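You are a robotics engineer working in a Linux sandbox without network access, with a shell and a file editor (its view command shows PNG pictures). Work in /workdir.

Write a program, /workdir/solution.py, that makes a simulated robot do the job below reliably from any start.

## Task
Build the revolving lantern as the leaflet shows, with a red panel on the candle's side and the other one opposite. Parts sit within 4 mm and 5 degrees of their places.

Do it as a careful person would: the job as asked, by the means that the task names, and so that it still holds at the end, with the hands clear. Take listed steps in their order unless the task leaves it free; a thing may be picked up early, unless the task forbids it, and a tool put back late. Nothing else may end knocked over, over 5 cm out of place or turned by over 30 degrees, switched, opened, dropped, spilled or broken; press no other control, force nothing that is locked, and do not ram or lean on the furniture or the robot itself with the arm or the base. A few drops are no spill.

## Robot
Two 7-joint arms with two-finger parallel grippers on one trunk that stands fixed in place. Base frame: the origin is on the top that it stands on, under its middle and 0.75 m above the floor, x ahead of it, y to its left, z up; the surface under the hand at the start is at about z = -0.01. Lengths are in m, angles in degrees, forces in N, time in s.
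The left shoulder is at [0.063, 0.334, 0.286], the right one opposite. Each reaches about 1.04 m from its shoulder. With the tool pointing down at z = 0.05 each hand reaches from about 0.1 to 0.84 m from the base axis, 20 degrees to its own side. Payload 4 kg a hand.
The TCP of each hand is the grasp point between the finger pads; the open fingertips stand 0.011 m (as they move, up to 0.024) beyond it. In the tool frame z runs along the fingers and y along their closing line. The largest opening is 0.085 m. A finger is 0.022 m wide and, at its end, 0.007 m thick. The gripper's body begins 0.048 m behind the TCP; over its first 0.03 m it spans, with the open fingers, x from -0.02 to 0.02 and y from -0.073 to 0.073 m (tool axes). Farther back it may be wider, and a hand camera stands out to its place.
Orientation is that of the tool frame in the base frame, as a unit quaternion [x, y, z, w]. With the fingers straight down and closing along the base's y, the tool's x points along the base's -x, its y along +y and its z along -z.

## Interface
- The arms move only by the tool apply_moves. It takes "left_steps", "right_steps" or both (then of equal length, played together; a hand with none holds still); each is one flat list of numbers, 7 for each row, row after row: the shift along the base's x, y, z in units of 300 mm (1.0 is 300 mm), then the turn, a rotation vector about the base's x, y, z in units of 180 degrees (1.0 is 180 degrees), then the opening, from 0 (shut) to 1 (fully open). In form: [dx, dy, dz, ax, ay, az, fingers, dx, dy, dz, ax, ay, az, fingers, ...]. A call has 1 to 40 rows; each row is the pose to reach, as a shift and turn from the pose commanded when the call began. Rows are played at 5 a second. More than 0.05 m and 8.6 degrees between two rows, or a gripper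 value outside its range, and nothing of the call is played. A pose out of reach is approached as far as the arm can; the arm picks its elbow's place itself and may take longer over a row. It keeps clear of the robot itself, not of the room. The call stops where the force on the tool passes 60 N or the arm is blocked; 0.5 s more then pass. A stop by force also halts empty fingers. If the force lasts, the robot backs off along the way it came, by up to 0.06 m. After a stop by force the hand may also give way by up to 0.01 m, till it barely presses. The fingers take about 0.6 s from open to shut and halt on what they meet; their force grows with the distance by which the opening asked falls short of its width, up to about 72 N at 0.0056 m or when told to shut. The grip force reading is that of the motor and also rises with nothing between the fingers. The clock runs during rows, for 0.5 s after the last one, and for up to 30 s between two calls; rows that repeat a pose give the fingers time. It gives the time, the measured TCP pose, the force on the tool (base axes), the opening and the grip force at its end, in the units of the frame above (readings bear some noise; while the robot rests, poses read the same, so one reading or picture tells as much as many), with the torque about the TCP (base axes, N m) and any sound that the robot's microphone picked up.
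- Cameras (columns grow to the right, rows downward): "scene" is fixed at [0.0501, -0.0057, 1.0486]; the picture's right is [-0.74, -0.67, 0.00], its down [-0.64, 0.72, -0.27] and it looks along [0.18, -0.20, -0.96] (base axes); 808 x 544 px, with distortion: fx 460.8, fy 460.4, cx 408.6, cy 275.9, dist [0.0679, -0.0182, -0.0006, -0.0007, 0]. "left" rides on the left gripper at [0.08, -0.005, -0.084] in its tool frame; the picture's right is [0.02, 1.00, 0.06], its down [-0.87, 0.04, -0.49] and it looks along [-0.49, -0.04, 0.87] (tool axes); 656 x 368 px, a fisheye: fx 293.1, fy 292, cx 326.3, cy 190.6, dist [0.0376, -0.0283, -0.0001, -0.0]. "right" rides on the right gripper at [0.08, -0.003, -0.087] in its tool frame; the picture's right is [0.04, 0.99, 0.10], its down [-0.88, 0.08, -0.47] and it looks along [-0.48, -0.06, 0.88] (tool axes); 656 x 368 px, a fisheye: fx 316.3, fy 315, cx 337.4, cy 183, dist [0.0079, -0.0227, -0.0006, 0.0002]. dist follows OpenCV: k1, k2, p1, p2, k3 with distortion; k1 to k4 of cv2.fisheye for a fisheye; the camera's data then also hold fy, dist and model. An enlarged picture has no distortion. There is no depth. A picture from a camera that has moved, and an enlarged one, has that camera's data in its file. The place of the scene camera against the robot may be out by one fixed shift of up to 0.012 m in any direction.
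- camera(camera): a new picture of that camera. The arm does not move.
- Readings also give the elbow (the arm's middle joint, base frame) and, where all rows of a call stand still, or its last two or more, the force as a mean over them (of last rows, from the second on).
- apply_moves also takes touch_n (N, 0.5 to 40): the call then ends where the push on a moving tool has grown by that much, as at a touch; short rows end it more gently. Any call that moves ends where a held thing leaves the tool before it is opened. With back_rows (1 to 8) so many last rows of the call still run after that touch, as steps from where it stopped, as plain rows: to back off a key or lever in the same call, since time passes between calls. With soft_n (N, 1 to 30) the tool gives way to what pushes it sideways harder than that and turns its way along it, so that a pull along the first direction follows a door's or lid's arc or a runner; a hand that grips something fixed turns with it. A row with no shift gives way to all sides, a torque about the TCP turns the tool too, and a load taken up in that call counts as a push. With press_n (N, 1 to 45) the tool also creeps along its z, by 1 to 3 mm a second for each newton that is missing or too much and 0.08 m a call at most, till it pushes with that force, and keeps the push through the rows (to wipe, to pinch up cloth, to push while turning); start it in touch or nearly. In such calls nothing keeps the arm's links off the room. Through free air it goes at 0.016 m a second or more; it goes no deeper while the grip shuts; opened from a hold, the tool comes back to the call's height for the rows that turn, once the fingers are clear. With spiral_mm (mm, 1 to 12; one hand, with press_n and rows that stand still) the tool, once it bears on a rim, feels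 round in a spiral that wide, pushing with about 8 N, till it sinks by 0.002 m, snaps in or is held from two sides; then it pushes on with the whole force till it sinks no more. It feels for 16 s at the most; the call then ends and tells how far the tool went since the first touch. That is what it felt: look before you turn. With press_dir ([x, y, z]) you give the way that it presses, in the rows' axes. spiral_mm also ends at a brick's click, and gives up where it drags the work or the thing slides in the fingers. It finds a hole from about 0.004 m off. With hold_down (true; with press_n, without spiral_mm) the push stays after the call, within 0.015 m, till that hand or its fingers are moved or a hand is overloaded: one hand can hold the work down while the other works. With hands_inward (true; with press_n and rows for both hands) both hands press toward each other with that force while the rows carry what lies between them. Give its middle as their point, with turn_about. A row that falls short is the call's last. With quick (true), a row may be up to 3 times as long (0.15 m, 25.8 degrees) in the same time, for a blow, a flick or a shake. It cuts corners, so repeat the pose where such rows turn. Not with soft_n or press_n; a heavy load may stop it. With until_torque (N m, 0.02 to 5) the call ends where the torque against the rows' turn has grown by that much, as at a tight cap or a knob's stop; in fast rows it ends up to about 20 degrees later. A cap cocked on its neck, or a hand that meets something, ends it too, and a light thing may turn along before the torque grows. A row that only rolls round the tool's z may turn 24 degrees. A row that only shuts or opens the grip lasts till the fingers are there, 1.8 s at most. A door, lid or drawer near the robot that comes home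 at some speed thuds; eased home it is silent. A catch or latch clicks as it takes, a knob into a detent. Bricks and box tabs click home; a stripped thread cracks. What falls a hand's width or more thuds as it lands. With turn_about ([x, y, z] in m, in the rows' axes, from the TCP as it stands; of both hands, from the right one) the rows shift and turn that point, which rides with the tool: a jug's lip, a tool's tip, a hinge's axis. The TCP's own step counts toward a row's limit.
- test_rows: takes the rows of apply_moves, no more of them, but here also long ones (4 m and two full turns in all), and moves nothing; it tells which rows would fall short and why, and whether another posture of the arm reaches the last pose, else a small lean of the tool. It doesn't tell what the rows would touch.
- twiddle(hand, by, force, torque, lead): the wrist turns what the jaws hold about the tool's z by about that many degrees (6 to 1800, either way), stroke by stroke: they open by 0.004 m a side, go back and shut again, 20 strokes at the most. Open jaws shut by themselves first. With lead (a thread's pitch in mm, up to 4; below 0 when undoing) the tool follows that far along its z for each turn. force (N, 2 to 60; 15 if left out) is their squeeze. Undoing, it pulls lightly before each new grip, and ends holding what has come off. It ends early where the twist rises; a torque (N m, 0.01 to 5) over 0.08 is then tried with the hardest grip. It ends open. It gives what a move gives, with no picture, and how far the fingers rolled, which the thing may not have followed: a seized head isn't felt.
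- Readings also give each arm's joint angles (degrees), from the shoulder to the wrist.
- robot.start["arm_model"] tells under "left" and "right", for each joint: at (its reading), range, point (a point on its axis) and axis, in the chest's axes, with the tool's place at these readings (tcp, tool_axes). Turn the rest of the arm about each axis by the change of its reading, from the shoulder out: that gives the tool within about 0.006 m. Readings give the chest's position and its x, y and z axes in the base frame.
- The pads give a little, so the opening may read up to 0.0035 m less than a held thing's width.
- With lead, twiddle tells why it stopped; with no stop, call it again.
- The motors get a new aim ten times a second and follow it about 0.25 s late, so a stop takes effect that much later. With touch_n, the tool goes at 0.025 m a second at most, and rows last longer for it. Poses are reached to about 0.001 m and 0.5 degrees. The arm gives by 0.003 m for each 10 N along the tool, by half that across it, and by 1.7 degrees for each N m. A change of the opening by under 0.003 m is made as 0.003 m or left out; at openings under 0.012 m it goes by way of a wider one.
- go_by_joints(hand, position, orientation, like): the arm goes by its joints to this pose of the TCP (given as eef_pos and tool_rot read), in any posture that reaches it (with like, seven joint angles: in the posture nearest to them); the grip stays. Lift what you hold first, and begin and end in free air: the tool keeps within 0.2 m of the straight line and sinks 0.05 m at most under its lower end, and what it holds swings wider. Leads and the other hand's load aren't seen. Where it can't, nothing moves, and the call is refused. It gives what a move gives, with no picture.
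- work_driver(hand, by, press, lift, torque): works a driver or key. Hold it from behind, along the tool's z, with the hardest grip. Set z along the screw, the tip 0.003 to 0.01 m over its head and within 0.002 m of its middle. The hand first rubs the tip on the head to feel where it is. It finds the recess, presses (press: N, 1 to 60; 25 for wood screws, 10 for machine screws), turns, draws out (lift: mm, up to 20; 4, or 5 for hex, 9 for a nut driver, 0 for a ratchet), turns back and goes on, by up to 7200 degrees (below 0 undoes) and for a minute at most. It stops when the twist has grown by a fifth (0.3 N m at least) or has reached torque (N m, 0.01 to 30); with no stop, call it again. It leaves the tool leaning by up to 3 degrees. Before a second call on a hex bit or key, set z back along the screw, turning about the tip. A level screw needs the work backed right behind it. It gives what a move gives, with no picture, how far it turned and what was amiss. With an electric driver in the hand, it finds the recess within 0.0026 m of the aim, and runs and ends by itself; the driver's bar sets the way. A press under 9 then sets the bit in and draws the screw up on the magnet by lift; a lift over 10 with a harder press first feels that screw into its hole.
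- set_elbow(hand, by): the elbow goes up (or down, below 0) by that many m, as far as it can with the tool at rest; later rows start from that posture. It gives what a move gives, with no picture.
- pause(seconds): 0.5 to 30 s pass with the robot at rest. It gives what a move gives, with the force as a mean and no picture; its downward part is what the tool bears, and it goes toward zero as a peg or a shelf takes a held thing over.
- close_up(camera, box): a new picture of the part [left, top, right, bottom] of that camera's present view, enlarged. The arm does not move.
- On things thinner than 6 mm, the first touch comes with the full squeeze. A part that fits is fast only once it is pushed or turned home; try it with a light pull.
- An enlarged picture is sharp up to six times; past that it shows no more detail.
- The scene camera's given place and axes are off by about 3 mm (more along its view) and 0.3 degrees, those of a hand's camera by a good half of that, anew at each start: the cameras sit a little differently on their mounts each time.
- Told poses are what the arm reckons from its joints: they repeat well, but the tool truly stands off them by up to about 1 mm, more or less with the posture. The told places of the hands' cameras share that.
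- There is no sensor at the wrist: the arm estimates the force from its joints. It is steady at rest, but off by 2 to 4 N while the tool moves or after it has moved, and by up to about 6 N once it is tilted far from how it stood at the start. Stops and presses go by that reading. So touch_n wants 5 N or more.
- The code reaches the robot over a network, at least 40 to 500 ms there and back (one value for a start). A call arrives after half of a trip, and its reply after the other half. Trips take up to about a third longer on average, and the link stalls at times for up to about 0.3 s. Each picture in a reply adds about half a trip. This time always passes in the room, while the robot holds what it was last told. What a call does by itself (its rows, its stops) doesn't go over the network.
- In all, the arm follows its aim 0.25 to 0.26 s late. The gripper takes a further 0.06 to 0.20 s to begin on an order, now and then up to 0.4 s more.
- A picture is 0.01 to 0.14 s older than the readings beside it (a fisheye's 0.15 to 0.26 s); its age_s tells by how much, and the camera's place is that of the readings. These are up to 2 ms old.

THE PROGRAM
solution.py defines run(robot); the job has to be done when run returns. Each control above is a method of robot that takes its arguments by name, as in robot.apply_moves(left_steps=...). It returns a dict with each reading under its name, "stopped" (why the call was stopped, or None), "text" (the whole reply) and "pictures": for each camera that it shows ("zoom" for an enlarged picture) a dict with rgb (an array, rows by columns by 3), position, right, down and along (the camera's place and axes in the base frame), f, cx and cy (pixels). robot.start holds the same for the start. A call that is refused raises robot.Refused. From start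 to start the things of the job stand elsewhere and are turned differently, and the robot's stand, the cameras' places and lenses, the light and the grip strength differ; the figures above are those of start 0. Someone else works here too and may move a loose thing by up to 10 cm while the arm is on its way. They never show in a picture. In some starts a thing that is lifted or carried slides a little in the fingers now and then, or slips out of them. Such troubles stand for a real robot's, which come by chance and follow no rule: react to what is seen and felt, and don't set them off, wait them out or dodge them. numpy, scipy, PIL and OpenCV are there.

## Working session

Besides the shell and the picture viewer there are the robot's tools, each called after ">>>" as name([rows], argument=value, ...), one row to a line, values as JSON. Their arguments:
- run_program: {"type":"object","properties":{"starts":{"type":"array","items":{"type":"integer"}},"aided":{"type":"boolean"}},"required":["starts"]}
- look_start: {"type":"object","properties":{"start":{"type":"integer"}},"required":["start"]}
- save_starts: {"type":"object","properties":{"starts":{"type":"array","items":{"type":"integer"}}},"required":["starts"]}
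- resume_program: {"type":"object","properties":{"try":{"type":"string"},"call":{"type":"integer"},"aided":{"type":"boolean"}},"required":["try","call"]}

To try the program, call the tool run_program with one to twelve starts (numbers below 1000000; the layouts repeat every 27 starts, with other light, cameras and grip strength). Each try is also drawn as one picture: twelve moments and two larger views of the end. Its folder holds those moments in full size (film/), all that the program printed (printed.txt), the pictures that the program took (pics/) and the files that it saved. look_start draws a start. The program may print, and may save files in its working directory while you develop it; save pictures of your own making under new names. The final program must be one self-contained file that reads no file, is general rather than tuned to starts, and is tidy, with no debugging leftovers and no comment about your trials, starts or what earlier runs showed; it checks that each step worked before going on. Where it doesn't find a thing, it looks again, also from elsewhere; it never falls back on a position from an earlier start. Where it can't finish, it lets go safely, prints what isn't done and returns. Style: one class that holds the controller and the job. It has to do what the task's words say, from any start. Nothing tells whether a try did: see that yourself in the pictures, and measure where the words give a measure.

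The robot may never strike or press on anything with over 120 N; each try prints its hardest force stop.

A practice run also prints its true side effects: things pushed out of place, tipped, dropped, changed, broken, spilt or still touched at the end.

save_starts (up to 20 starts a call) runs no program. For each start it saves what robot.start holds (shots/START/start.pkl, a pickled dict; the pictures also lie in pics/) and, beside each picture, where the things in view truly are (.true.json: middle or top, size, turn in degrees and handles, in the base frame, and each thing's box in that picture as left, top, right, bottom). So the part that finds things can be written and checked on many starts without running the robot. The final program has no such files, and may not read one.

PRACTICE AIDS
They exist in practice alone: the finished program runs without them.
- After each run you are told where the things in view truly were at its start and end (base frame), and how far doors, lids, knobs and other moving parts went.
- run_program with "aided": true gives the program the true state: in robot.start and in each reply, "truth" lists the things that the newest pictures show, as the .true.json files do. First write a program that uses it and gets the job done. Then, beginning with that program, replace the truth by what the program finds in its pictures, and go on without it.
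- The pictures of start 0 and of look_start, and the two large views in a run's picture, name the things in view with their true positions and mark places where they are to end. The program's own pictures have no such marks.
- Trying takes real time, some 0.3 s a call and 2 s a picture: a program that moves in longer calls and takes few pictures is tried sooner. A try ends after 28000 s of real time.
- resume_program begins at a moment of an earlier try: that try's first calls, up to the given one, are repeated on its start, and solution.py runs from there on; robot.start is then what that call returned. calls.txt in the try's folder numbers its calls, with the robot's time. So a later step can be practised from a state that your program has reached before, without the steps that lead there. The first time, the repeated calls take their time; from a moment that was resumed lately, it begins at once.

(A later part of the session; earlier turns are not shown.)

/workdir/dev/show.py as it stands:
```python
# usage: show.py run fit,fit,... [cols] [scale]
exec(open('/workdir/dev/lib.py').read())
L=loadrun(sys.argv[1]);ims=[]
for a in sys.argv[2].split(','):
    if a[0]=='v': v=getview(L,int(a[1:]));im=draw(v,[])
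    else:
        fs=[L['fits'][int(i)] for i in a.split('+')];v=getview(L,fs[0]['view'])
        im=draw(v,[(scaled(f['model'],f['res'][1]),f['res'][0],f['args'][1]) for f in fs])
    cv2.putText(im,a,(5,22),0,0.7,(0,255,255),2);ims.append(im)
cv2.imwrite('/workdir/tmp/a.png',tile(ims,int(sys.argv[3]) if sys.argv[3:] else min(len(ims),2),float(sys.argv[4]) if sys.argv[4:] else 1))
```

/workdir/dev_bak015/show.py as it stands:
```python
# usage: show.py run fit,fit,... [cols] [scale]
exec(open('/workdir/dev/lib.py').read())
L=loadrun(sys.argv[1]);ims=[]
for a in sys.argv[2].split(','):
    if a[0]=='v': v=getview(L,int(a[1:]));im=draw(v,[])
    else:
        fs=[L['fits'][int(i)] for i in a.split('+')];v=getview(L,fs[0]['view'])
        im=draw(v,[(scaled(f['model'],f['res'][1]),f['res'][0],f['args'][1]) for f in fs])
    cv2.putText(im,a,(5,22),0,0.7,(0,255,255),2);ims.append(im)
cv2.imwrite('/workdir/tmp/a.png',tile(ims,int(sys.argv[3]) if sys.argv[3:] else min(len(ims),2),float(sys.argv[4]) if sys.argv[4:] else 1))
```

>>> run_program(starts=[1,4,9,2,3,5], aided=true)

```text
start 1: the program ran to its end; ended at 309 s after 138 calls; force stops 0; side effects: feast spindle is still touched; picture: runs/016_start1/film.png
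truly, at the start (base frame, m): lantern base middle [0.205, -0.021, 0.012], turned 97.0 degrees; lantern post middle [0.229, 0.381, 0.072], turned 97.0 degrees; lantern post middle [0.241, 0.183, 0.072], turned -176.0 degrees; lantern post middle [0.235, 0.282, 0.072], turned 90.0 degrees; lantern post middle [0.238, 0.233, 0.072], turned -87.0 degrees; spindle middle [0.232, 0.332, 0.045], turned -8.0 degrees; short candle middle [0.155, 0.249, 0.009], turned -16.0 degrees; fish drum middle [0.355, 0.216, 0.02], turned 6.0 degrees; red panel middle [0.397, -0.187, 0.051], turned -86.0 degrees; yellow panel middle [0.318, -0.193, 0.051], turned 94.0 degrees; yellow panel middle [0.279, -0.196, 0.051], turned -86.0 degrees; red panel middle [0.358, -0.19, 0.051], turned 94.0 degrees; lantern crown middle [0.369, -0.399, 0.013], turned 112.0 degrees; leaflet middle [0.574, 0.152, 0.123], turned -86.0 degrees; panel rack middle [0.338, -0.192, 0.005], turned -86.0 degrees; stack of craft paper middle [0.631, -0.473, -0.001], turned -107.0 degrees
truly, at the end (base frame, m): lantern base middle [0.206, -0.021, 0.012], turned 97.0 degrees; lantern post middle [0.229, 0.381, 0.072], turned 97.0 degrees; lantern post middle [0.241, 0.183, 0.072], turned -176.0 degrees; lantern post middle [0.235, 0.282, 0.072], turned 90.0 degrees; lantern post middle [0.238, 0.233, 0.072], turned -87.0 degrees; spindle middle [0.207, -0.019, 0.067], turned 17.0 degrees; short candle middle [0.227, -0.018, 0.037], turned 156.0 degrees; fish drum middle [0.355, 0.216, 0.02], turned 6.0 degrees; red panel middle [0.397, -0.187, 0.051], turned -86.0 degrees; yellow panel middle [0.318, -0.193, 0.051], turned 94.0 degrees; yellow panel middle [0.279, -0.196, 0.051], turned -86.0 degrees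; red panel middle [0.358, -0.19, 0.051], turned 94.0 degrees; lantern crown middle [0.369, -0.399, 0.013], turned 112.0 degrees; panel rack middle [0.338, -0.192, 0.005], turned -86.0 degrees; post rack middle [0.235, 0.282, 0.007], turned -86.0 degrees; leaflet middle [0.574, 0.152, 0.123], turned -86.0 degrees
the spindle stopped 22 mm short of its seat; trying again
the spindle stopped 22 mm short of its seat; trying again
the spindle stopped 21 mm short of its seat; trying again
the spindle stopped 22 mm short of its seat; trying again
the spindle stopped 22 mm short of its seat; trying again
ution.py", line 1188, in build_in
    self.persist(carry, remedy)
    ~~~~~~~~~~~~^^^^^^^^^^^^^^^
  File "solution.py", line 1150, in persist
    return action()
  File "solution.py", line 1181, in carry
    self.insert(holder if holder in HANDS else self.take(name, self.where("base") @ seat), name, "base", seat)
    ~~~~~~~~~~~^^^^^^^^^^^^^^^^^^^^^^^^^^^^^^^^^^^^^^^^^^^^^^^^^^^^^^^^^^^^^^^^^^^^^^^^^^^^^^^^^^^^^^^^^^^^^^^
  File "solution.py", line 1255, in f
    try: r=g(self,*a,**k)
           ~^^^^^^^^^^^^^
  File "solution.py", line 1138, in insert
    raise RuntimeError(f"the {name} stopped {left / MM:.0f} mm short of its seat")
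RuntimeError: the spindle stopped 21 mm short of its seat

real 286 cpu 27

start 4: the program ran to its end; ended at 924 s after 424 calls; force stops 0; side effects: none; picture: runs/016_start4/film.png
truly, at the start (base frame, m): lantern base middle [0.319, -0.163, 0.011], turned -105.0 degrees; lantern post middle [0.226, 0.184, 0.074], turned -6.0 degrees; lantern post middle [0.219, 0.132, 0.074], turned 82.0 degrees; lantern post middle [0.197, -0.025, 0.074], turned 82.0 degrees; lantern post middle [0.211, 0.079, 0.074], turned 85.0 degrees; spindle middle [0.204, 0.027, 0.045], turned 96.0 degrees; short candle middle [0.275, 0.339, 0.007], turned 38.0 degrees; fish drum middle [0.345, 0.255, 0.019], turned 35.0 degrees; red panel middle [0.284, -0.351, 0.052], turned 69.0 degrees; yellow panel middle [0.322, -0.366, 0.052], turned 69.0 degrees; yellow panel middle [0.363, -0.382, 0.052], turned 69.0 degrees; red panel middle [0.402, -0.397, 0.052], turned 69.0 degrees; lantern crown middle [0.372, -0.619, 0.012], turned -81.0 degrees; panel rack middle [0.343, -0.374, 0.003], turned -111.0 degrees; leaflet middle [0.601, -0.178, 0.122], turned -100.0 degrees; post rack middle [0.211, 0.079, 0.005], turned -98.0 degrees
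truly, at the end (base frame, m): lantern base middle [0.319, -0.162, 0.011], turned -105.0 degrees; lantern post middle [0.247, -0.204, 0.074], turned 75.0 degrees; lantern post middle [0.361, -0.234, 0.074], turned 75.0 degrees; lantern post middle [0.391, -0.12, 0.074], turned 165.0 degrees; lantern post middle [0.276, -0.09, 0.074], turned 165.0 degrees; spindle middle [0.318, -0.162, 0.045], turned -177.0 degrees; short candle middle [0.297, -0.156, 0.037], turned -171.0 degrees; fish drum middle [0.319, -0.162, 0.082], turned -114.0 degrees; red panel middle [0.261, -0.146, 0.077], turned 75.0 degrees; yellow panel middle [0.334, -0.105, 0.077], turned -15.0 degrees; yellow panel middle [0.303, -0.219, 0.077], turned 165.0 degrees; red panel middle [0.376, -0.177, 0.077], turned -105.0 degrees; lantern crown middle [0.32, -0.161, 0.157], turned 75.0 degrees; panel rack middle [0.342, -0.373, 0.003], turned -111.0 degrees
real 969 cpu 66

start 9: the program ran to its end; ended at 674 s after 423 calls; force stops 0; side effects: feast top is still touched; picture: runs/016_start9/film.png
truly, at the start (base frame, m): lantern base middle [0.192, 0.094, 0.014], turned -113.0 degrees; lantern post middle [0.247, 0.454, 0.078], turned 84.0 degrees; lantern post middle [0.241, 0.401, 0.078], turned -100.0 degrees; lantern post middle [0.235, 0.349, 0.078], turned -95.0 degrees; lantern post middle [0.229, 0.296, 0.078], turned -4.0 degrees; spindle middle [0.223, 0.244, 0.049], turned -11.0 degrees; short candle middle [0.385, 0.24, 0.011], turned 70.0 degrees; fish drum middle [0.357, 0.296, 0.022], turned 79.0 degrees; red panel middle [0.226, -0.11, 0.055], turned 81.0 degrees; yellow panel middle [0.267, -0.116, 0.055], turned 81.0 degrees; yellow panel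 middle [0.351, -0.13, 0.055], turned -99.0 degrees; red panel middle [0.309, -0.123, 0.055], turned -99.0 degrees; lantern crown middle [0.305, -0.42, 0.015], turned -27.0 degrees; leaflet middle [0.548, 0.13, 0.126], turned -95.0 degrees; panel rack middle [0.288, -0.12, 0.006], turned -99.0 degrees; post rack middle [0.235, 0.349, 0.009], turned -96.0 degrees
truly, at the end (base frame, m): lantern base middle [0.192, 0.094, 0.014], turned -113.0 degrees; lantern post middle [0.223, 0.016, 0.078], turned 158.0 degrees; lantern post middle [0.114, 0.062, 0.078], turned 157.0 degrees; lantern post middle [0.269, 0.126, 0.078], turned 157.0 degrees; lantern post middle [0.16, 0.171, 0.078], turned -23.0 degrees; spindle middle [0.191, 0.094, 0.049], turned 47.0 degrees; short candle middle [0.171, 0.102, 0.04], turned 78.0 degrees; fish drum middle [0.192, 0.093, 0.086], turned -90.0 degrees; red panel middle [0.136, 0.116, 0.08], turned 67.0 degrees; yellow panel middle [0.168, 0.039, 0.08], turned 157.0 degrees; yellow panel middle [0.214, 0.149, 0.08], turned -23.0 degrees; red panel middle [0.245, 0.071, 0.08], turned -112.0 degrees; lantern crown middle [0.305, -0.418, 0.015], turned -27.0 degrees; stack of craft paper middle [0.556, -0.4, 0.0], turned -140.0 degrees; panel rack middle [0.287, -0.12, 0.006], turned -99.0 degrees; post rack middle [0.234, 0.349, 0.009], turned -96.0 degrees
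the fingers did not shut on the crown as they should; trying again
the fingers did not shut on the crown as they should; trying again
the fingers did not shut on the crown as they should; trying again
the fingers did not shut on the crown as they should; trying again
the fingers did not shut on the crown as they should; trying again
, line 1181, in carry
    self.insert(holder if holder in HANDS else self.take(name, self.where("base") @ seat), name, "base", seat)
                                               ~~~~~~~~~^^^^^^^^^^^^^^^^^^^^^^^^^^^^^^^^^
  File "solution.py", line 1255, in f
    try: r=g(self,*a,**k)
           ~^^^^^^^^^^^^^
  File "solution.py", line 1116, in take
    self.grasp(hand, name, grip)
    ~~~~~~~~~~^^^^^^^^^^^^^^^^^^
  File "solution.py", line 1255, in f
    try: r=g(self,*a,**k)
           ~^^^^^^^^^^^^^
  File "solution.py", line 1052, in grasp
    raise RuntimeError(f"the fingers did not shut on the {name} as they should")
RuntimeError: the fingers did not shut on the crown as they should

real 687 cpu 65

start 2: the program ran to its end; ended at 1048 s after 494 calls; force stops 0; side effects: none; picture: runs/016_start2/film.png
truly, at the start (base frame, m): lantern base middle [0.341, -0.104, 0.015], turned 178.0 degrees; lantern post middle [0.1, 0.214, 0.077], turned 95.0 degrees; lantern post middle [0.115, 0.007, 0.077], turned -86.0 degrees; lantern post middle [0.108, 0.11, 0.077], turned 94.0 degrees; lantern post middle [0.112, 0.059, 0.077], turned 94.0 degrees; spindle middle [0.104, 0.162, 0.049], turned 174.0 degrees; short candle middle [0.375, 0.248, 0.011], turned -102.0 degrees; fish drum middle [0.091, -0.156, 0.023], turned -130.0 degrees; red panel middle [0.372, -0.315, 0.055], turned -84.0 degrees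; yellow panel middle [0.33, -0.319, 0.055], turned -84.0 degrees; yellow panel middle [0.289, -0.323, 0.055], turned -84.0 degrees; red panel middle [0.415, -0.31, 0.055], turned -84.0 degrees; lantern crown middle [0.306, -0.502, 0.016], turned -105.0 degrees; panel rack middle [0.352, -0.317, 0.007], turned -84.0 degrees; leaflet middle [0.599, -0.098, 0.122], turned -101.0 degrees; mosquito coil box middle [0.655, 0.297, 0.057], turned -120.0 degrees
truly, at the end (base frame, m): lantern base middle [0.341, -0.105, 0.015], turned 178.0 degrees; lantern post middle [0.281, -0.161, 0.077], turned -92.0 degrees; lantern post middle [0.402, -0.049, 0.077], turned -92.0 degrees; lantern post middle [0.285, -0.044, 0.077], turned 88.0 degrees; lantern post middle [0.397, -0.165, 0.077], turned 88.0 degrees; spindle middle [0.341, -0.105, 0.049], turned 118.0 degrees; short candle middle [0.342, -0.083, 0.04], turned 121.0 degrees; fish drum middle [0.341, -0.104, 0.085], turned -103.0 degrees; red panel middle [0.343, -0.046, 0.08], turned 178.0 degrees; yellow panel middle [0.283, -0.102, 0.08], turned 88.0 degrees; yellow panel middle [0.4, -0.106, 0.08], turned 88.0 degrees; red panel middle [0.339, -0.163, 0.08], turned -2.0 degrees; lantern crown middle [0.342, -0.104, 0.159], turned -92.0 degrees
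the candle stopped 8 mm short of its seat; trying again
the candle stopped 8 mm short of its seat; trying again
the spindle slipped out of the right hand; trying again
the spindle slipped out of the right hand; trying again
real 1155 cpu 76

start 3: the program ran to its end; ended at 940 s after 441 calls; force stops 0; side effects: none; picture: runs/016_start3/film.png
truly, at the start (base frame, m): lantern base middle [0.331, -0.161, 0.015], turned -119.0 degrees; lantern post middle [0.18, 0.129, 0.073], turned 85.0 degrees; lantern post middle [0.179, 0.082, 0.073], turned 89.0 degrees; lantern post middle [0.178, 0.034, 0.073], turned 84.0 degrees; lantern post middle [0.176, -0.062, 0.073], turned -91.0 degrees; spindle middle [0.177, -0.014, 0.047], turned 173.0 degrees; short candle middle [0.416, 0.171, 0.012], turned 99.0 degrees; fish drum middle [0.345, 0.352, 0.023], turned 169.0 degrees; red panel middle [0.207, -0.375, 0.052], turned 102.0 degrees; yellow panel middle [0.169, -0.383, 0.052], turned 102.0 degrees; yellow panel middle [0.244, -0.367, 0.052], turned 102.0 degrees; red panel middle [0.284, -0.359, 0.052], turned 102.0 degrees; lantern crown middle [0.264, -0.565, 0.016], turned -120.0 degrees; leaflet middle [0.592, -0.094, 0.136], turned -74.0 degrees; panel rack middle [0.226, -0.371, 0.008], turned -78.0 degrees; post rack middle [0.178, 0.034, 0.01], turned -91.0 degrees
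truly, at the end (base frame, m): lantern base middle [0.331, -0.16, 0.015], turned -119.0 degrees; lantern post middle [0.258, -0.181, 0.073], turned 152.0 degrees; lantern post middle [0.352, -0.233, 0.073], turned 151.0 degrees; lantern post middle [0.31, -0.087, 0.073], turned 151.0 degrees; lantern post middle [0.404, -0.139, 0.073], turned -119.0 degrees; spindle middle [0.331, -0.161, 0.046], turned -140.0 degrees; short candle middle [0.313, -0.151, 0.039], turned 24.0 degrees; fish drum middle [0.331, -0.16, 0.08], turned 5.0 degrees; red panel middle [0.284, -0.134, 0.075], turned -119.0 degrees; yellow panel middle [0.355, -0.113, 0.075], turned -29.0 degrees; yellow panel middle [0.306, -0.207, 0.075], turned 151.0 degrees; red panel middle [0.377, -0.186, 0.075], turned -119.0 degrees; lantern crown middle [0.33, -0.16, 0.148], turned -29.0 degrees; panel rack middle [0.226, -0.371, 0.008], turned -78.0 degrees
the panels are not in view; trying again
the panels are not in view; trying again
the panels are not in view; trying again
the panels are not in view; trying again
the panels are not in view; trying again
real 961 cpu 73

start 5: the program ran to its end; ended at 1070 s after 457 calls; force stops 0; side effects: none; picture: runs/016_start5/film.png
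truly, at the start (base frame, m): lantern base middle [0.309, 0.129, 0.01], turned -127.0 degrees; lantern post middle [0.237, 0.5, 0.072], turned 74.0 degrees; lantern post middle [0.223, 0.451, 0.072], turned -108.0 degrees; lantern post middle [0.209, 0.402, 0.072], turned 76.0 degrees; lantern post middle [0.181, 0.304, 0.072], turned 74.0 degrees; spindle middle [0.195, 0.353, 0.044], turned 2.0 degrees; short candle middle [0.419, 0.55, 0.007], turned -70.0 degrees; fish drum middle [0.134, 0.146, 0.019], turned -123.0 degrees; red panel middle [0.235, -0.06, 0.05], turned -103.0 degrees; yellow panel middle [0.193, -0.05, 0.05], turned 77.0 degrees; yellow panel middle [0.156, -0.042, 0.05], turned -103.0 degrees; red panel middle [0.275, -0.07, 0.05], turned 77.0 degrees; lantern crown middle [0.327, -0.288, 0.011], turned 96.0 degrees; stack of craft paper middle [0.629, 0.553, -0.003], turned -50.0 degrees; leaflet middle [0.594, 0.198, 0.116], turned -95.0 degrees; mosquito coil box middle [0.758, 0.471, 0.055], turned -134.0 degrees
truly, at the end (base frame, m): lantern base middle [0.309, 0.128, 0.01], turned -127.0 degrees; lantern post middle [0.321, 0.048, 0.072], turned -127.0 degrees; lantern post middle [0.229, 0.117, 0.072], turned 53.0 degrees; lantern post middle [0.39, 0.14, 0.072], turned 143.0 degrees; lantern post middle [0.298, 0.209, 0.072], turned -36.0 degrees; spindle middle [0.309, 0.128, 0.044], turned 30.0 degrees; short candle middle [0.292, 0.141, 0.036], turned 134.0 degrees; fish drum middle [0.31, 0.128, 0.08], turned 20.0 degrees; red panel middle [0.264, 0.162, 0.075], turned -127.0 degrees; yellow panel middle [0.276, 0.082, 0.075], turned 143.0 degrees; yellow panel middle [0.345, 0.174, 0.075], turned -37.0 degrees; red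 panel middle [0.356, 0.095, 0.075], turned -127.0 degrees; lantern crown middle [0.309, 0.128, 0.153], turned -37.0 degrees; post rack middle [0.207, 0.4, 0.005], turned -106.0 degrees
going straight instead: it found no way there; nothing moved
the post 4 stopped 6 mm short of its seat; trying again
going straight instead: it found no way there; nothing moved
real 1187 cpu 67
```

```bash
cd /workdir; python3 dev/sum.py '016*'
```

```text
016_start1 308.7 s0.9915 z-0.0078 | ca@32 l2.1 | sp@61 l21.6 !the spindle stopped 22 mm short of its seat l21.6 !the spindle stopped 22 mm short of its seat l21.5 !the spindle stopped 21 mm short of its seat l21.9 !the spindle stopped 22 mm short of its seat l21.7 !the spindle stopped 22 mm short of its seat l21.3 !the spindle stopped 21 mm short of its seat RuntimeError: the spindle stopped 21 mm short of its seat
016_start2 1048.2 s1.0385 z-0.0063 | ca@31 l8.3 !the candle stopped 8 mm short of its seat l8.0 !the candle stopped 8 mm short of its seat low(held#109 0.58) l0.6 | sp@77 STOP@192.7 the held thing left the tool; t !the spindle slipped out of the right hand STOP@221.7 the held thing left the tool; t !the spindle slipped out of the right hand low(ated#136 0.04) low(ated#138 0.16) mov(ated#138 -0.1 2.5 0. r0.1) mov(efit#142 1.6 -2.7 -0.1 r0.4) r2.2 | dr@155 l-0.0 | po1@182 l1.4 | po2@214 r1.9 | po3@246 r2.5 | po4@276 drawn r1.3 | repa2@357 low(efit#221 0.50) low(efit#222 0.49) low(ated#223 0.53) mov(ated#223 2.5 0.3 -0.1 r1.1) mov(held#224 -0.3 0.1 -3.4 r0.2) r-0.6 | repa1@385 low(efit#231 0.59) mov(held#233 -0.2 -0. -4.9 r0.2) mov(held#235 0.1 -0.1 3.2 r0.3) r-0.2 | yepa1@412 r0.0 | yepa2@439 mov(held#253 0.1 0.2 -3.2 r0.4) r0.1 | cr@465 low(efit#262 0.57) r1.7
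016_start3 940.0 s0.9587 z-0.0043 | ca@62 l0.8 | sp@90 r1.9 | dr@122 l-0.3 | po1@150 r1.8 | po2@182 r1.4 | po3@212 r0.8 | po4@242 drawn r2.1 | repa2@301 low(efit#216 0.53) low(efit#217 0.55) r1.2 | yepa1@329 low(efit#226 0.54) low(ated#227 0.59) r0.5 | repa1@356 mov(held#239 -0.6 -1.3 -2.8 r0.7) r0.2 | yepa2@383 r0.9 | cr@411 mov(efit#252 -2.7 2. 0.1 r0.1) low(efit#257 0.57) r1.5
016_start4 923.7 s1.0558 z-0.0096 | ca@31 l0.3 | sp@59 r2.2 | dr@91 l-0.4 | po1@119 r2.5 | po2@151 r2.2 | po3@181 r1.7 | po4@210 drawn r1.6 | repa2@285 r2.1 | yepa1@313 low(efit#200 0.58) r-0.4 | yepa2@340 r1.0 | repa1@367 r0.2 | cr@394 low(efit#231 0.49) r2.5
016_start5 1069.9 s1.0206 z-0.0092 | ca@32 low(held#100 0.58) l1.1 | sp@59 l1.4 | dr@92 low(efit#121 0.46) l-0.1 | po1@119 l1.8 | po2@150 l1.3 | po3@179 l1.3 | po4@208 drawn mov(held#188 -0.3 -0.9 4.9 r0.5) r6.0 !the post 4 stopped 6 mm short of its seat mov(held#190 -0.4 -0.3 -4.6 r0.2) r1.1 | repa2@315 low(efit#196 0.48) low(efit#197 0.53) mov(ated#198 -1.9 0.7 0.1 r0.9) mov(held#199 -0.4 -0. -12.6 r0.2) l0.1 | repa1@345 mov(held#208 -0.1 -0.1 3. r0.2) l1.1 | yepa1@372 mov(held#217 -4.2 3.5 3.7 r2.3) mov(held#219 4.6 -3.3 -7.5 r2.9) l-0.3 | yepa2@399 l0.9 | cr@425 low(held#234 0.49) mov(held#234 0.1 0.2 -3.9 r2.1) r0.5
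016_start9 673.9 s1.0557 z-0.0067 | ca@32 l0.6 | sp@59 l0.7 | dr@89 l-0.1 | po1@117 l1.2 | po2@147 l1.3 | po3@176 l1.5 | po4@206 l1.1 | yepa2@236 r-0.2 | repa2@265 r-0.4 | yepa1@292 r1.5 | repa1@318 mov(held#218 -0.2 0.8 -3. r0.6) r-0.5 | cr@345 !the fingers did not shut on the crown as they should RuntimeError: the fingers did not shut on the crown as they should
```

View /workdir/runs/016_start4/film.png

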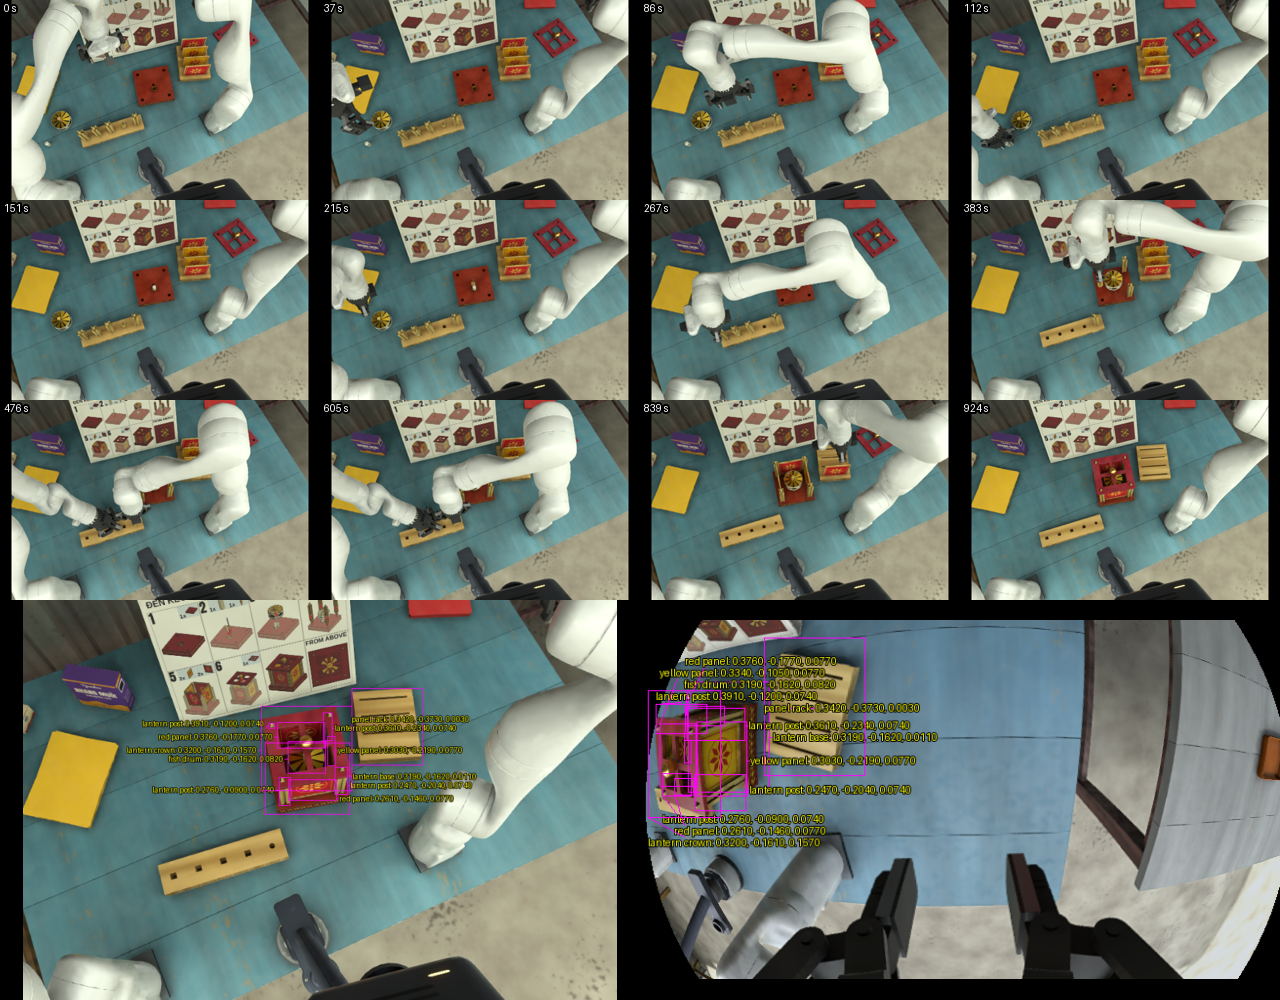

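```bash
cd /workdir && python3 dev/show.py 016_start2 221,222+223,224,233,235,262 3 0.75; grep -h "set_fingers.* 0.0000" runs/016_start*/log.txt | awk '{print $8}' | tr '\n' ' '; sed -n '/===== spindle/,/===== drum/p' runs/016_start2/log.txt | grep -v -E "rack_follows  |TEXT" | cut -c1-170 | sed 's/  */ /g'
```

```text
0.014 0.0038 0.0144 0.004 0.004 0.004 0.0144 0.0187 0.0187 0.0187 0.0187 0.0187 0.0 0.0036 0.0036 0.0036 0.0036 0.0245 0.0132 0.0036 0.0132 0.0173 0.0173 0.0173 0.0173 0.0173 0.0 0.0036 0.0036 0.0036 0.0036 0.0223 0.0144 0.004 0.0149 0.0192 0.0192 0.0192 0.0188 0.0188 0.0 0.0036 0.0036 0.0036 0.0036 0.0248 0.0145 0.004 0.0141 0.0185 0.0185 0.0185 0.0185 0.0185 0.0 0.0036 0.0036 0.0036 0.0036 0.0239 0.0144 0.0039 0.0148 0.0191 0.0191 0.0191 0.0191 0.0035 0.0035 0.0035 0.0035 0.0254 0.0254 0.0254 0.0254 0.0254 0.0254  159.8 ===== spindle call 77 real 148
 164.1 set_fingers right 0.0202 -> None w 0.02 g 0.1 F [-0.5, -0.4, 0.3] e [ 0.1 -0.4 -0.4 0.3 -0.1 -0.2]
 171.3 swing left <280.0 620.0 360.0 y-0.0 t-0.0> -> None q [-51.7, 6.9, 1.6, 89.3, -0.2, 83.6, 53.6]
 178.0 swing right <104.8 159.0 217.2 y94.3 t12.0> -> None q [81.2, 21.7, -2.5, 98.4, -1.9, 48.1, 11.8]
 179.0 fit#115 v19 refit post rack share 0.87 size 1.000 d [0.1 0.4 0. ] [0.1 0.1 0. ]
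 182.5 fit#116 v20 refit post rack share 0.81 size 1.000 d [ 0.2 -0.3 0. ] [0. 0. 0.1]
 183.7 fit#117 v20 fit_seated spindle share 0.62 size 1.000 d [ 0. -0.1 -0. ] [0.2 0. 0. ]
 186.9 feel_down right <105.0 158.7 96.3 y94.4 t12.2> -> -0.0005 w 0.02 g 0.1 F [-2.1, -0.6, -0.4] e [ 0.2 -0.6 -0.5 -0.2 0.2 -0.3]
 188.4 set_fingers right 0.0000 -> None w 0.004 g 49.5 F [-1.3, -0.8, -1.6] e [ 0.2 0.1 -0.1 -0.1 0.2 0.3]
 188.4 grasp right spindle <-3.0 0.0 73.5 y-0.0 t12.0> -> None 
 190.8 rack_follows right <51.9 0.0 29.1 y0.0 t0.0> -> False 
 192.7 take spindle <340.9 -103.5 22.8 y87.8 t0.0> -> right 
 192.7 STOP apply_moves stopped in row 4 (right hand): the held thing left the tool; the commanded pose is now the measured one
 194.2 ! insert the spindle slipped out of the right hand
 195.8 set_fingers right 0.0160 -> None w 0.016 g 0.1 F [-1.0, -1.3, -0.8] e [ 0.7 -0.3 0. -0.1 0.2 0.3]
 197.7 swing right <183.4 70.8 280.6 y61.3 t3.4> -> None q [58.6, 14.1, -0.1, 98.5, -20.8, 66.1, 11.4]
 198.8 fit#124 v22 refit post rack share 0.87 size 1.001 d [-0.7 0.1 0.1] [ 0.1 0. -0.2]
 198.8 fit#125 v22 fit_seated spindle share 0.91 size 1.000 d [ 0. -0.4 -0.1] [ 0.1 -0.1 -0. ]
 198.8 recover spindle . -> None 
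 202.7 set_fingers right 0.0202 -> None w 0.02 g 0.1 F [-1.0, 0.0, -0.7] e [-0.1 -0. -0. 0.1 -0.2 0.1]
 204.8 swing right <104.4 159.2 217.2 y94.2 t12.0> -> None q [81.3, 21.9, -3.0, 97.9, -1.1, 48.5, 11.1]
 205.9 fit#126 v23 refit post rack share 0.87 size 1.000 d [ 0.5 -0. 0. ] [0.1 0.1 0.1]
 209.3 fit#127 v24 refit post rack share 0.83 size 1.000 d [ 0.2 0.1 -0.1] [0. 0. 0.1]
 210.6 fit#128 v24 fit_seated spindle share 0.65 size 1.000 d [-0. -0.6 0.1] [0.1 0. 0. ]
 213.7 feel_down right <105.0 158.6 96.4 y94.4 t12.1> -> 0.0002 w 0.02 g 0.1 F [0.1, 0.1, -0.6] e [ 0.1 0. 0.2 -0.2 -0.2 -0.1]
 215.3 set_fingers right 0.0000 -> None w 0.004 g 49.3 F [0.1, 0.1, -0.6] e [ 0.1 0. 0.1 -0.2 -0.2 -0.1]
 215.3 grasp right spindle <-3.0 0.0 73.5 y-0.0 t12.0> -> None 
 217.7 rack_follows right <51.9 0.0 29.1 y0.0 t0.0> -> False 
 219.6 take spindle <340.9 -103.5 22.8 y87.8 t0.0> -> right 
 221.7 STOP go_by_joints stopped (right hand): the held thing left the tool; the commanded pose is now the measured one
 223.8 ! swing the spindle slipped out of the right hand
 223.8 ! insert the spindle slipped out of the right hand
 225.2 set_fingers right 0.0160 -> None w 0.016 g 0.1 F [-0.8, -0.6, 0.2] e [-1.7 2.2 -1. 0.1 0.1 0.1]
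 227.3 swing right <183.4 71.0 280.6 y61.3 t3.4> -> None q [58.6, 14.5, -0.2, 98.1, -20.8, 66.5, 11.2]
 228.4 fit#135 v26 refit post rack share 0.87 size 1.001 d [-0.4 -0.3 0.1] [ 0.1 0. -0.2]
 228.4 fit#136 v26 fit_seated spindle share 0.04 size 1.000 d [-0.3 0.2 0.1] [-0. -0. -0.]
 231.5 swing right <393.7 -131.5 287.7 y26.7 t-4.2> -> None q [22.0, 15.5, -0.1, 93.2, -10.9, 76.6, 7.4]
 232.5 fit#137 v27 refit base share 0.90 size 0.998 d [ 0.7 -1.4 -0.2] [-0. -0.1 -0. ]
 232.5 fit#138 v27 fit_seated spindle share 0.16 size 1.000 d [-0.1 2.5 0. ] [-0.1 0. 0. ]
 232.5 locate spindle . -> False 
 235.2 swing right <248.4 9.6 469.4 y90.0 t15.0> -> None q [51.6, 1.7, -2.3, 76.9, -8.7, 89.2, 35.3]
 236.3 locate spindle . -> True <277.4 71.1 1.7 y136.7 t-90.0>
 236.3 recover spindle . -> None 
 238.6 set_fingers right 0.0202 -> None w 0.02 g 0.1 F [0.4, -0.4, -0.5] e [-0.4 0. 0.1 0.1 0. -0. ]
 244.2 swing right <332.1 23.7 211.0 y139.1 t44.0> -> None q [23.7, 35.0, -3.7, 94.1, -39.5, 74.9, 131.2]
 245.3 fit#142 v29 refit spindle share 0.64 size 0.999 d [ 1.6 -2.7 -0.1] [-0. -0. 0.4]
 249.1 fit#143 v30 refit spindle share 0.72 size 1.000 d [-0.1 0. -0.1] [0. 0. 0.]
 253.2 feel_down right <333.9 21.4 20.5 y139.5 t44.0> -> 0.0000 w 0.02 g 0.1 F [-0.1, -0.7, 0.5] e [-0. -0. 0. -0.1 0. -0.3]
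 254.7 set_fingers right 0.0000 -> None w 0.004 g 50.1 F [-0.1, -0.8, 0.6] e [-0. -0. 0.1 -0.1 0. -0.3]
 254.7 grasp right spindle <-18.8 0.0 72.3 y180.0 t-46.0> -> None 
 256.2 take spindle <341.6 -104.9 22.8 y87.7 t0.0> -> right 
 264.2 swing right <253.7 -99.4 288.9 y162.7 t-46.0> -> None q [90.0, 7.4, -3.6, 121.6, 44.0, 76.3, 48.1]
 265.2 fit#144 v31 fit_held spindle share 0.82 size 1.001 d [-0.4 0.1 0.3] [ 0.1 0.3 -0. ]
 265.2 fit#145 v31 refit base share 0.85 size 0.999 d [ 0.1 0.4 -0.1] [0. 0.2 0. ]
 269.8 fit#146 v32 fit_held spindle share 0.82 size 1.001 d [-0.2 -0. 0.1] [-0. 0.2 -0. ]
 269.8 fit#147 v32 refit base share 0.83 size 1.001 d [ 0.2 -0.3 0.3] [-0. 0.1 -0. ]
 274.3 feel_down right <323.9 -99.2 93.8 y162.7 t-46.5> 0.0025 -> 0.0022 w 0.004 g 49.8 F [-1.6, -1.8, 6.0] e [ 0.1 -0.4 2.2 -0.1 0. 0.1]
 276.2 set_fingers right 0.0202 -> None w 0.02 g 0.1 F [-1.6, -1.7, 0.2] e [-0. -0.5 2.2 -0.1 0.1 0.1]
 278.6 fit#148 v33 refit base share 0.83 size 1.001 d [ 0.1 -0.2 0.2] [0. 0.2 0. ]
 278.6 fit#149 v33 fit_seated spindle share 0.86 size 1.000 d [ 0. -0.4 0.3] [-0.2 0.1 -0. ]
 278.6 insert right spindle base <0.0 0.0 29.1 y0.0 t0.0> -> None 
 278.6 build_in spindle <0.0 0.0 29.1 y0.0 t0.0> -> None 
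 278.6 ===== drum call 155 real 262
```

View /workdir/tmp/a.png

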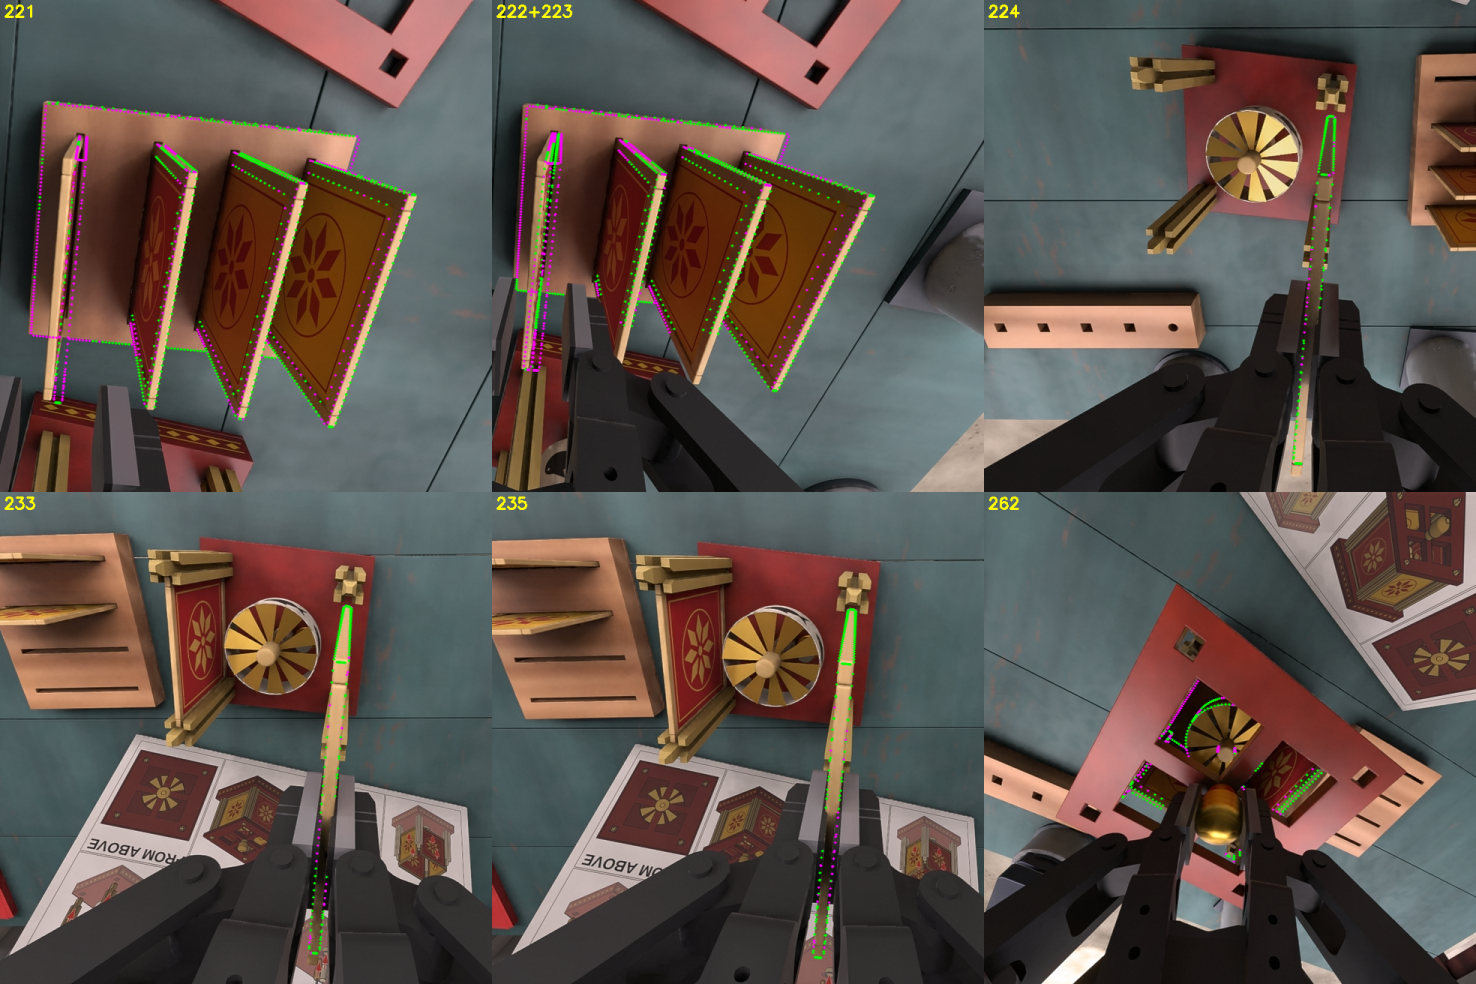

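```bash
cd /workdir && (sed -n '/===== spindle/,$p' runs/016_start1/log.txt | grep -v -E "rack_follows  |TEXT|STOP" | head -22;  sed -n '/===== candle/,/===== spindle/p' runs/016_start2/log.txt | grep -E "fit#|feel_down"; grep "calibrate  share" runs/016*/log.txt) | cut -c1-170 | sed 's/  */ /g'
```

```text
 165.4 ===== spindle call 61 real 142
 169.4 set_fingers left 0.0200 -> None w 0.0199 g 0.0 F [-0.5, 0.7, 0.2] e [-0.4 0.2 -0.1 0.1 -0. -0. ]
 176.5 swing left <241.0 333.5 211.6 y3.5 t-36.0> -> None q [-2.1, 19.4, 0.9, 115.3, -0.8, 81.5, -0.4]
 178.0 fit#107 v15 refit post rack share 0.83 size 1.002 d [-0.7 -1.1 0.2] [ 0. 0.1 -0. ]
 183.9 fit#108 v16 refit post rack share 0.82 size 1.001 d [0.3 0.2 0.2] [ 0.1 0.1 -0. ]
 186.4 fit#109 v16 fit_seated spindle share 0.92 size 1.000 d [-0.2 0.1 0. ] [ 0.1 -0. 0. ]
 190.4 feel_down left <240.4 332.6 91.5 y3.5 t-36.0> -> -0.0004 w 0.0199 g 0.0 F [-0.6, -0.2, 2.0] e [-0.3 -0.5 -0.4 -0.2 0.2 -0.2]
 192.7 set_fingers left 0.0000 -> None w 0.0038 g 74.1 F [-0.8, -0.2, 2.0] e [-0.3 -0.5 -0.3 -0.2 0.2 -0.2]
 192.7 grasp left spindle <-0.0 -9.3 71.5 y-90.0 t-36.0> -> None 
 196.2 rack_follows left <49.6 0.0 27.8 y0.0 t0.0> -> False 
 199.6 take spindle <205.4 -21.1 20.0 y7.1 t0.0> -> left 
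 205.9 swing left <212.8 54.6 285.5 y37.1 t-36.0> -> None q [27.7, 10.1, -1.6, 111.4, -33.1, 77.1, -53.2]
 207.4 fit#116 v18 fit_held spindle share 0.83 size 0.998 d [-1. -0.7 0.1] [-0.5 0.9 0. ]
 207.4 fit#117 v18 refit base share 0.88 size 0.998 d [ 0.1 0.3 -0.2] [ 0. 0. -0.1]
 214.2 fit#118 v19 fit_held spindle share 0.84 size 0.999 d [-0.6 -0.4 -0.6] [-0.4 0.5 -0. ]
 214.2 fit#119 v19 refit base share 0.83 size 0.999 d [-0.5 -0. -0.1] [ 0. -0. 0.]
 219.2 feel_down left <212.3 -15.2 91.5 y37.0 t-34.4> 0.0025 -> 0.0216 w 0.0035 g 73.0 F [-0.2, 1.2, 3.5] e [-0. 0.3 0. -0.2 -0.1 -0.1]
 219.2 ! insert the spindle stopped 22 mm short of its seat
 223.4 swing left <212.3 54.8 286.3 y37.0 t-34.4> -> None q [29.2, 9.1, -0.9, 111.4, -32.2, 76.6, -54.8]
 224.9 fit#120 v20 fit_held spindle share 0.83 size 1.001 d [0.2 0.2 0.3] [ 0.2 -0.1 0. ]
 224.9 fit#121 v20 refit base share 0.88 size 0.998 d [ 0.3 0. -0.2] [ 0. 0.1 -0. ]
 231.7 fit#122 v21 fit_held spindle share 0.86 size 0.999 d [-0.4 -0.3 -0.4] [-0.3 0.3 -0. ]
 107.8 fit#99 v10 refit candle share 0.93 size 1.000 d [0.7 0.2 0. ] [-0.1 0.1 -0. ]
 111.3 fit#100 v11 refit candle share 0.95 size 1.001 d [0.3 0.1 0.2] [-0.1 0.2 0. ]
 115.2 feel_down left <374.0 244.4 33.3 y75.0 t12.0> -> 0.0002 w 0.0308 g 0.0 F [1.2, 1.4, 2.3] e [ 0.2 -0.5 0.2 0.1 0.1 0.1]
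 127.9 fit#101 v12 fit_held candle share 0.72 size 0.999 d [-0.2 -0.1 -0.4] [ 0.1 -0.2 -0. ]
 127.9 fit#102 v12 refit base share 0.92 size 0.999 d [-0.7 1.7 -0.1] [ 0.1 -0. 0. ]
 131.9 fit#103 v13 fit_held candle share 0.67 size 1.000 d [ 0.2 -0. -0.1] [-0.4 0.1 0. ]
 131.9 fit#104 v13 refit base share 0.89 size 1.000 d [-0.1 -0.4 0. ] [ 0. -0.1 -0. ]
 135.2 feel_down left <340.3 -79.3 62.2 y-62.2 t11.7> 0.0025 -> 0.0083 w 0.0144 g 54.2 F [-1.2, -0.8, 0.6] e [ 0.3 0.2 0. 0.1 -0.1 -0.1]
 138.1 fit#105 v14 fit_held candle share 0.68 size 0.997 d [-0.2 0.1 -0.3] [-0.3 0.4 0. ]
 138.1 fit#106 v14 refit base share 0.91 size 1.000 d [-0.1 0.3 -0. ] [ 0. -0. 0.]
 142.1 fit#107 v15 fit_held candle share 0.67 size 1.000 d [ 0.1 0. -0.2] [ 0. -0.1 -0. ]
 142.1 fit#108 v15 refit base share 0.89 size 1.000 d [ 0.2 -0.2 -0. ] [ 0. -0.1 -0. ]
 145.5 feel_down left <340.3 -79.6 62.7 y-62.3 t11.6> 0.0025 -> 0.0080 w 0.0144 g 53.6 F [-0.3, -0.2, 0.3] e [-0. 0. 0. -0.1 -0.2 -0.1]
 148.6 fit#109 v16 fit_held candle share 0.58 size 1.000 d [-0.2 -0. 0.2] [ 0.2 -0.1 0. ]
 148.6 fit#110 v16 refit base share 0.91 size 1.000 d [-0.2 0.1 -0. ] [ 0.1 -0. 0. ]
 152.5 fit#111 v17 fit_held candle share 0.65 size 1.000 d [ 0.2 -0. -0.2] [-0.2 -0.1 -0. ]
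 152.5 fit#112 v17 refit base share 0.90 size 1.000 d [ 0. -0.3 0. ] [ 0. -0.1 -0. ]
 156.0 feel_down left <340.4 -79.7 62.6 y-62.3 t11.4> 0.0025 -> 0.0006 w 0.0144 g 53.4 F [0.0, -1.4, 0.2] e [ 0.4 0.5 0.6 -0.1 0.1 -0.1]
 159.8 fit#113 v18 refit base share 0.90 size 1.000 d [0.1 0. 0. ] [ 0. -0. -0.]
 159.8 fit#114 v18 fit_seated candle share 0.87 size 1.001 d [-0. -0.1 0.4] [0. 0.2 0. ]
runs/016_start1/log.txt: 7.1 fit#0 v0 calibrate share 0.92 size 1.000 d [-0.5 1.7 3. ] [-0. 0. -0.]
runs/016_start1/log.txt: 15.0 fit#1 v1 calibrate share 0.88 size 1.000 d [-0.1 -1. 3.3] [0. 0. 0.]
runs/016_start2/log.txt: 6.3 fit#0 v0 calibrate share 0.97 size 1.000 d [-1.9 1.9 1.2] [0. 0. 0.]
runs/016_start2/log.txt: 18.4 fit#1 v1 calibrate share 0.94 size 1.000 d [-2.6 -0.8 0.4] [0. 0. 0.]
runs/016_start3/log.txt: 6.6 fit#0 v0 calibrate share 0.91 size 1.000 d [-2.2 1.7 -1. ] [0. 0. 0.]
runs/016_start3/log.txt: 20.0 fit#1 v1 calibrate share 0.89 size 1.000 d [-0.7 -1. -0.6] [ 0. -0. 0.]
runs/016_start4/log.txt: 6.6 fit#0 v0 calibrate share 0.90 size 1.000 d [-0.7 2.3 1.4] [0. 0. 0.]
runs/016_start4/log.txt: 18.4 fit#1 v1 calibrate share 0.71 size 1.000 d [-1.2 0.5 0.9] [ 0. -0. 0.]
runs/016_start5/log.txt: 11.7 fit#0 v0 calibrate share 0.92 size 1.000 d [-0.6 1. 4.7] [-0. 0. -0.]
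runs/016_start5/log.txt: 18.4 fit#1 v1 calibrate share 0.83 size 1.000 d [-0.9 -0.4 -1.5] [0. 0. 0.]
runs/016_start9/log.txt: 12.1 fit#0 v0 calibrate share 0.96 size 1.000 d [0.1 2.6 0.3] [0. 0. 0.]
runs/016_start9/log.txt: 18.6 fit#1 v1 calibrate share 0.90 size 1.000 d [-1.8 1.1 2.3] [0. 0. 0.]
```

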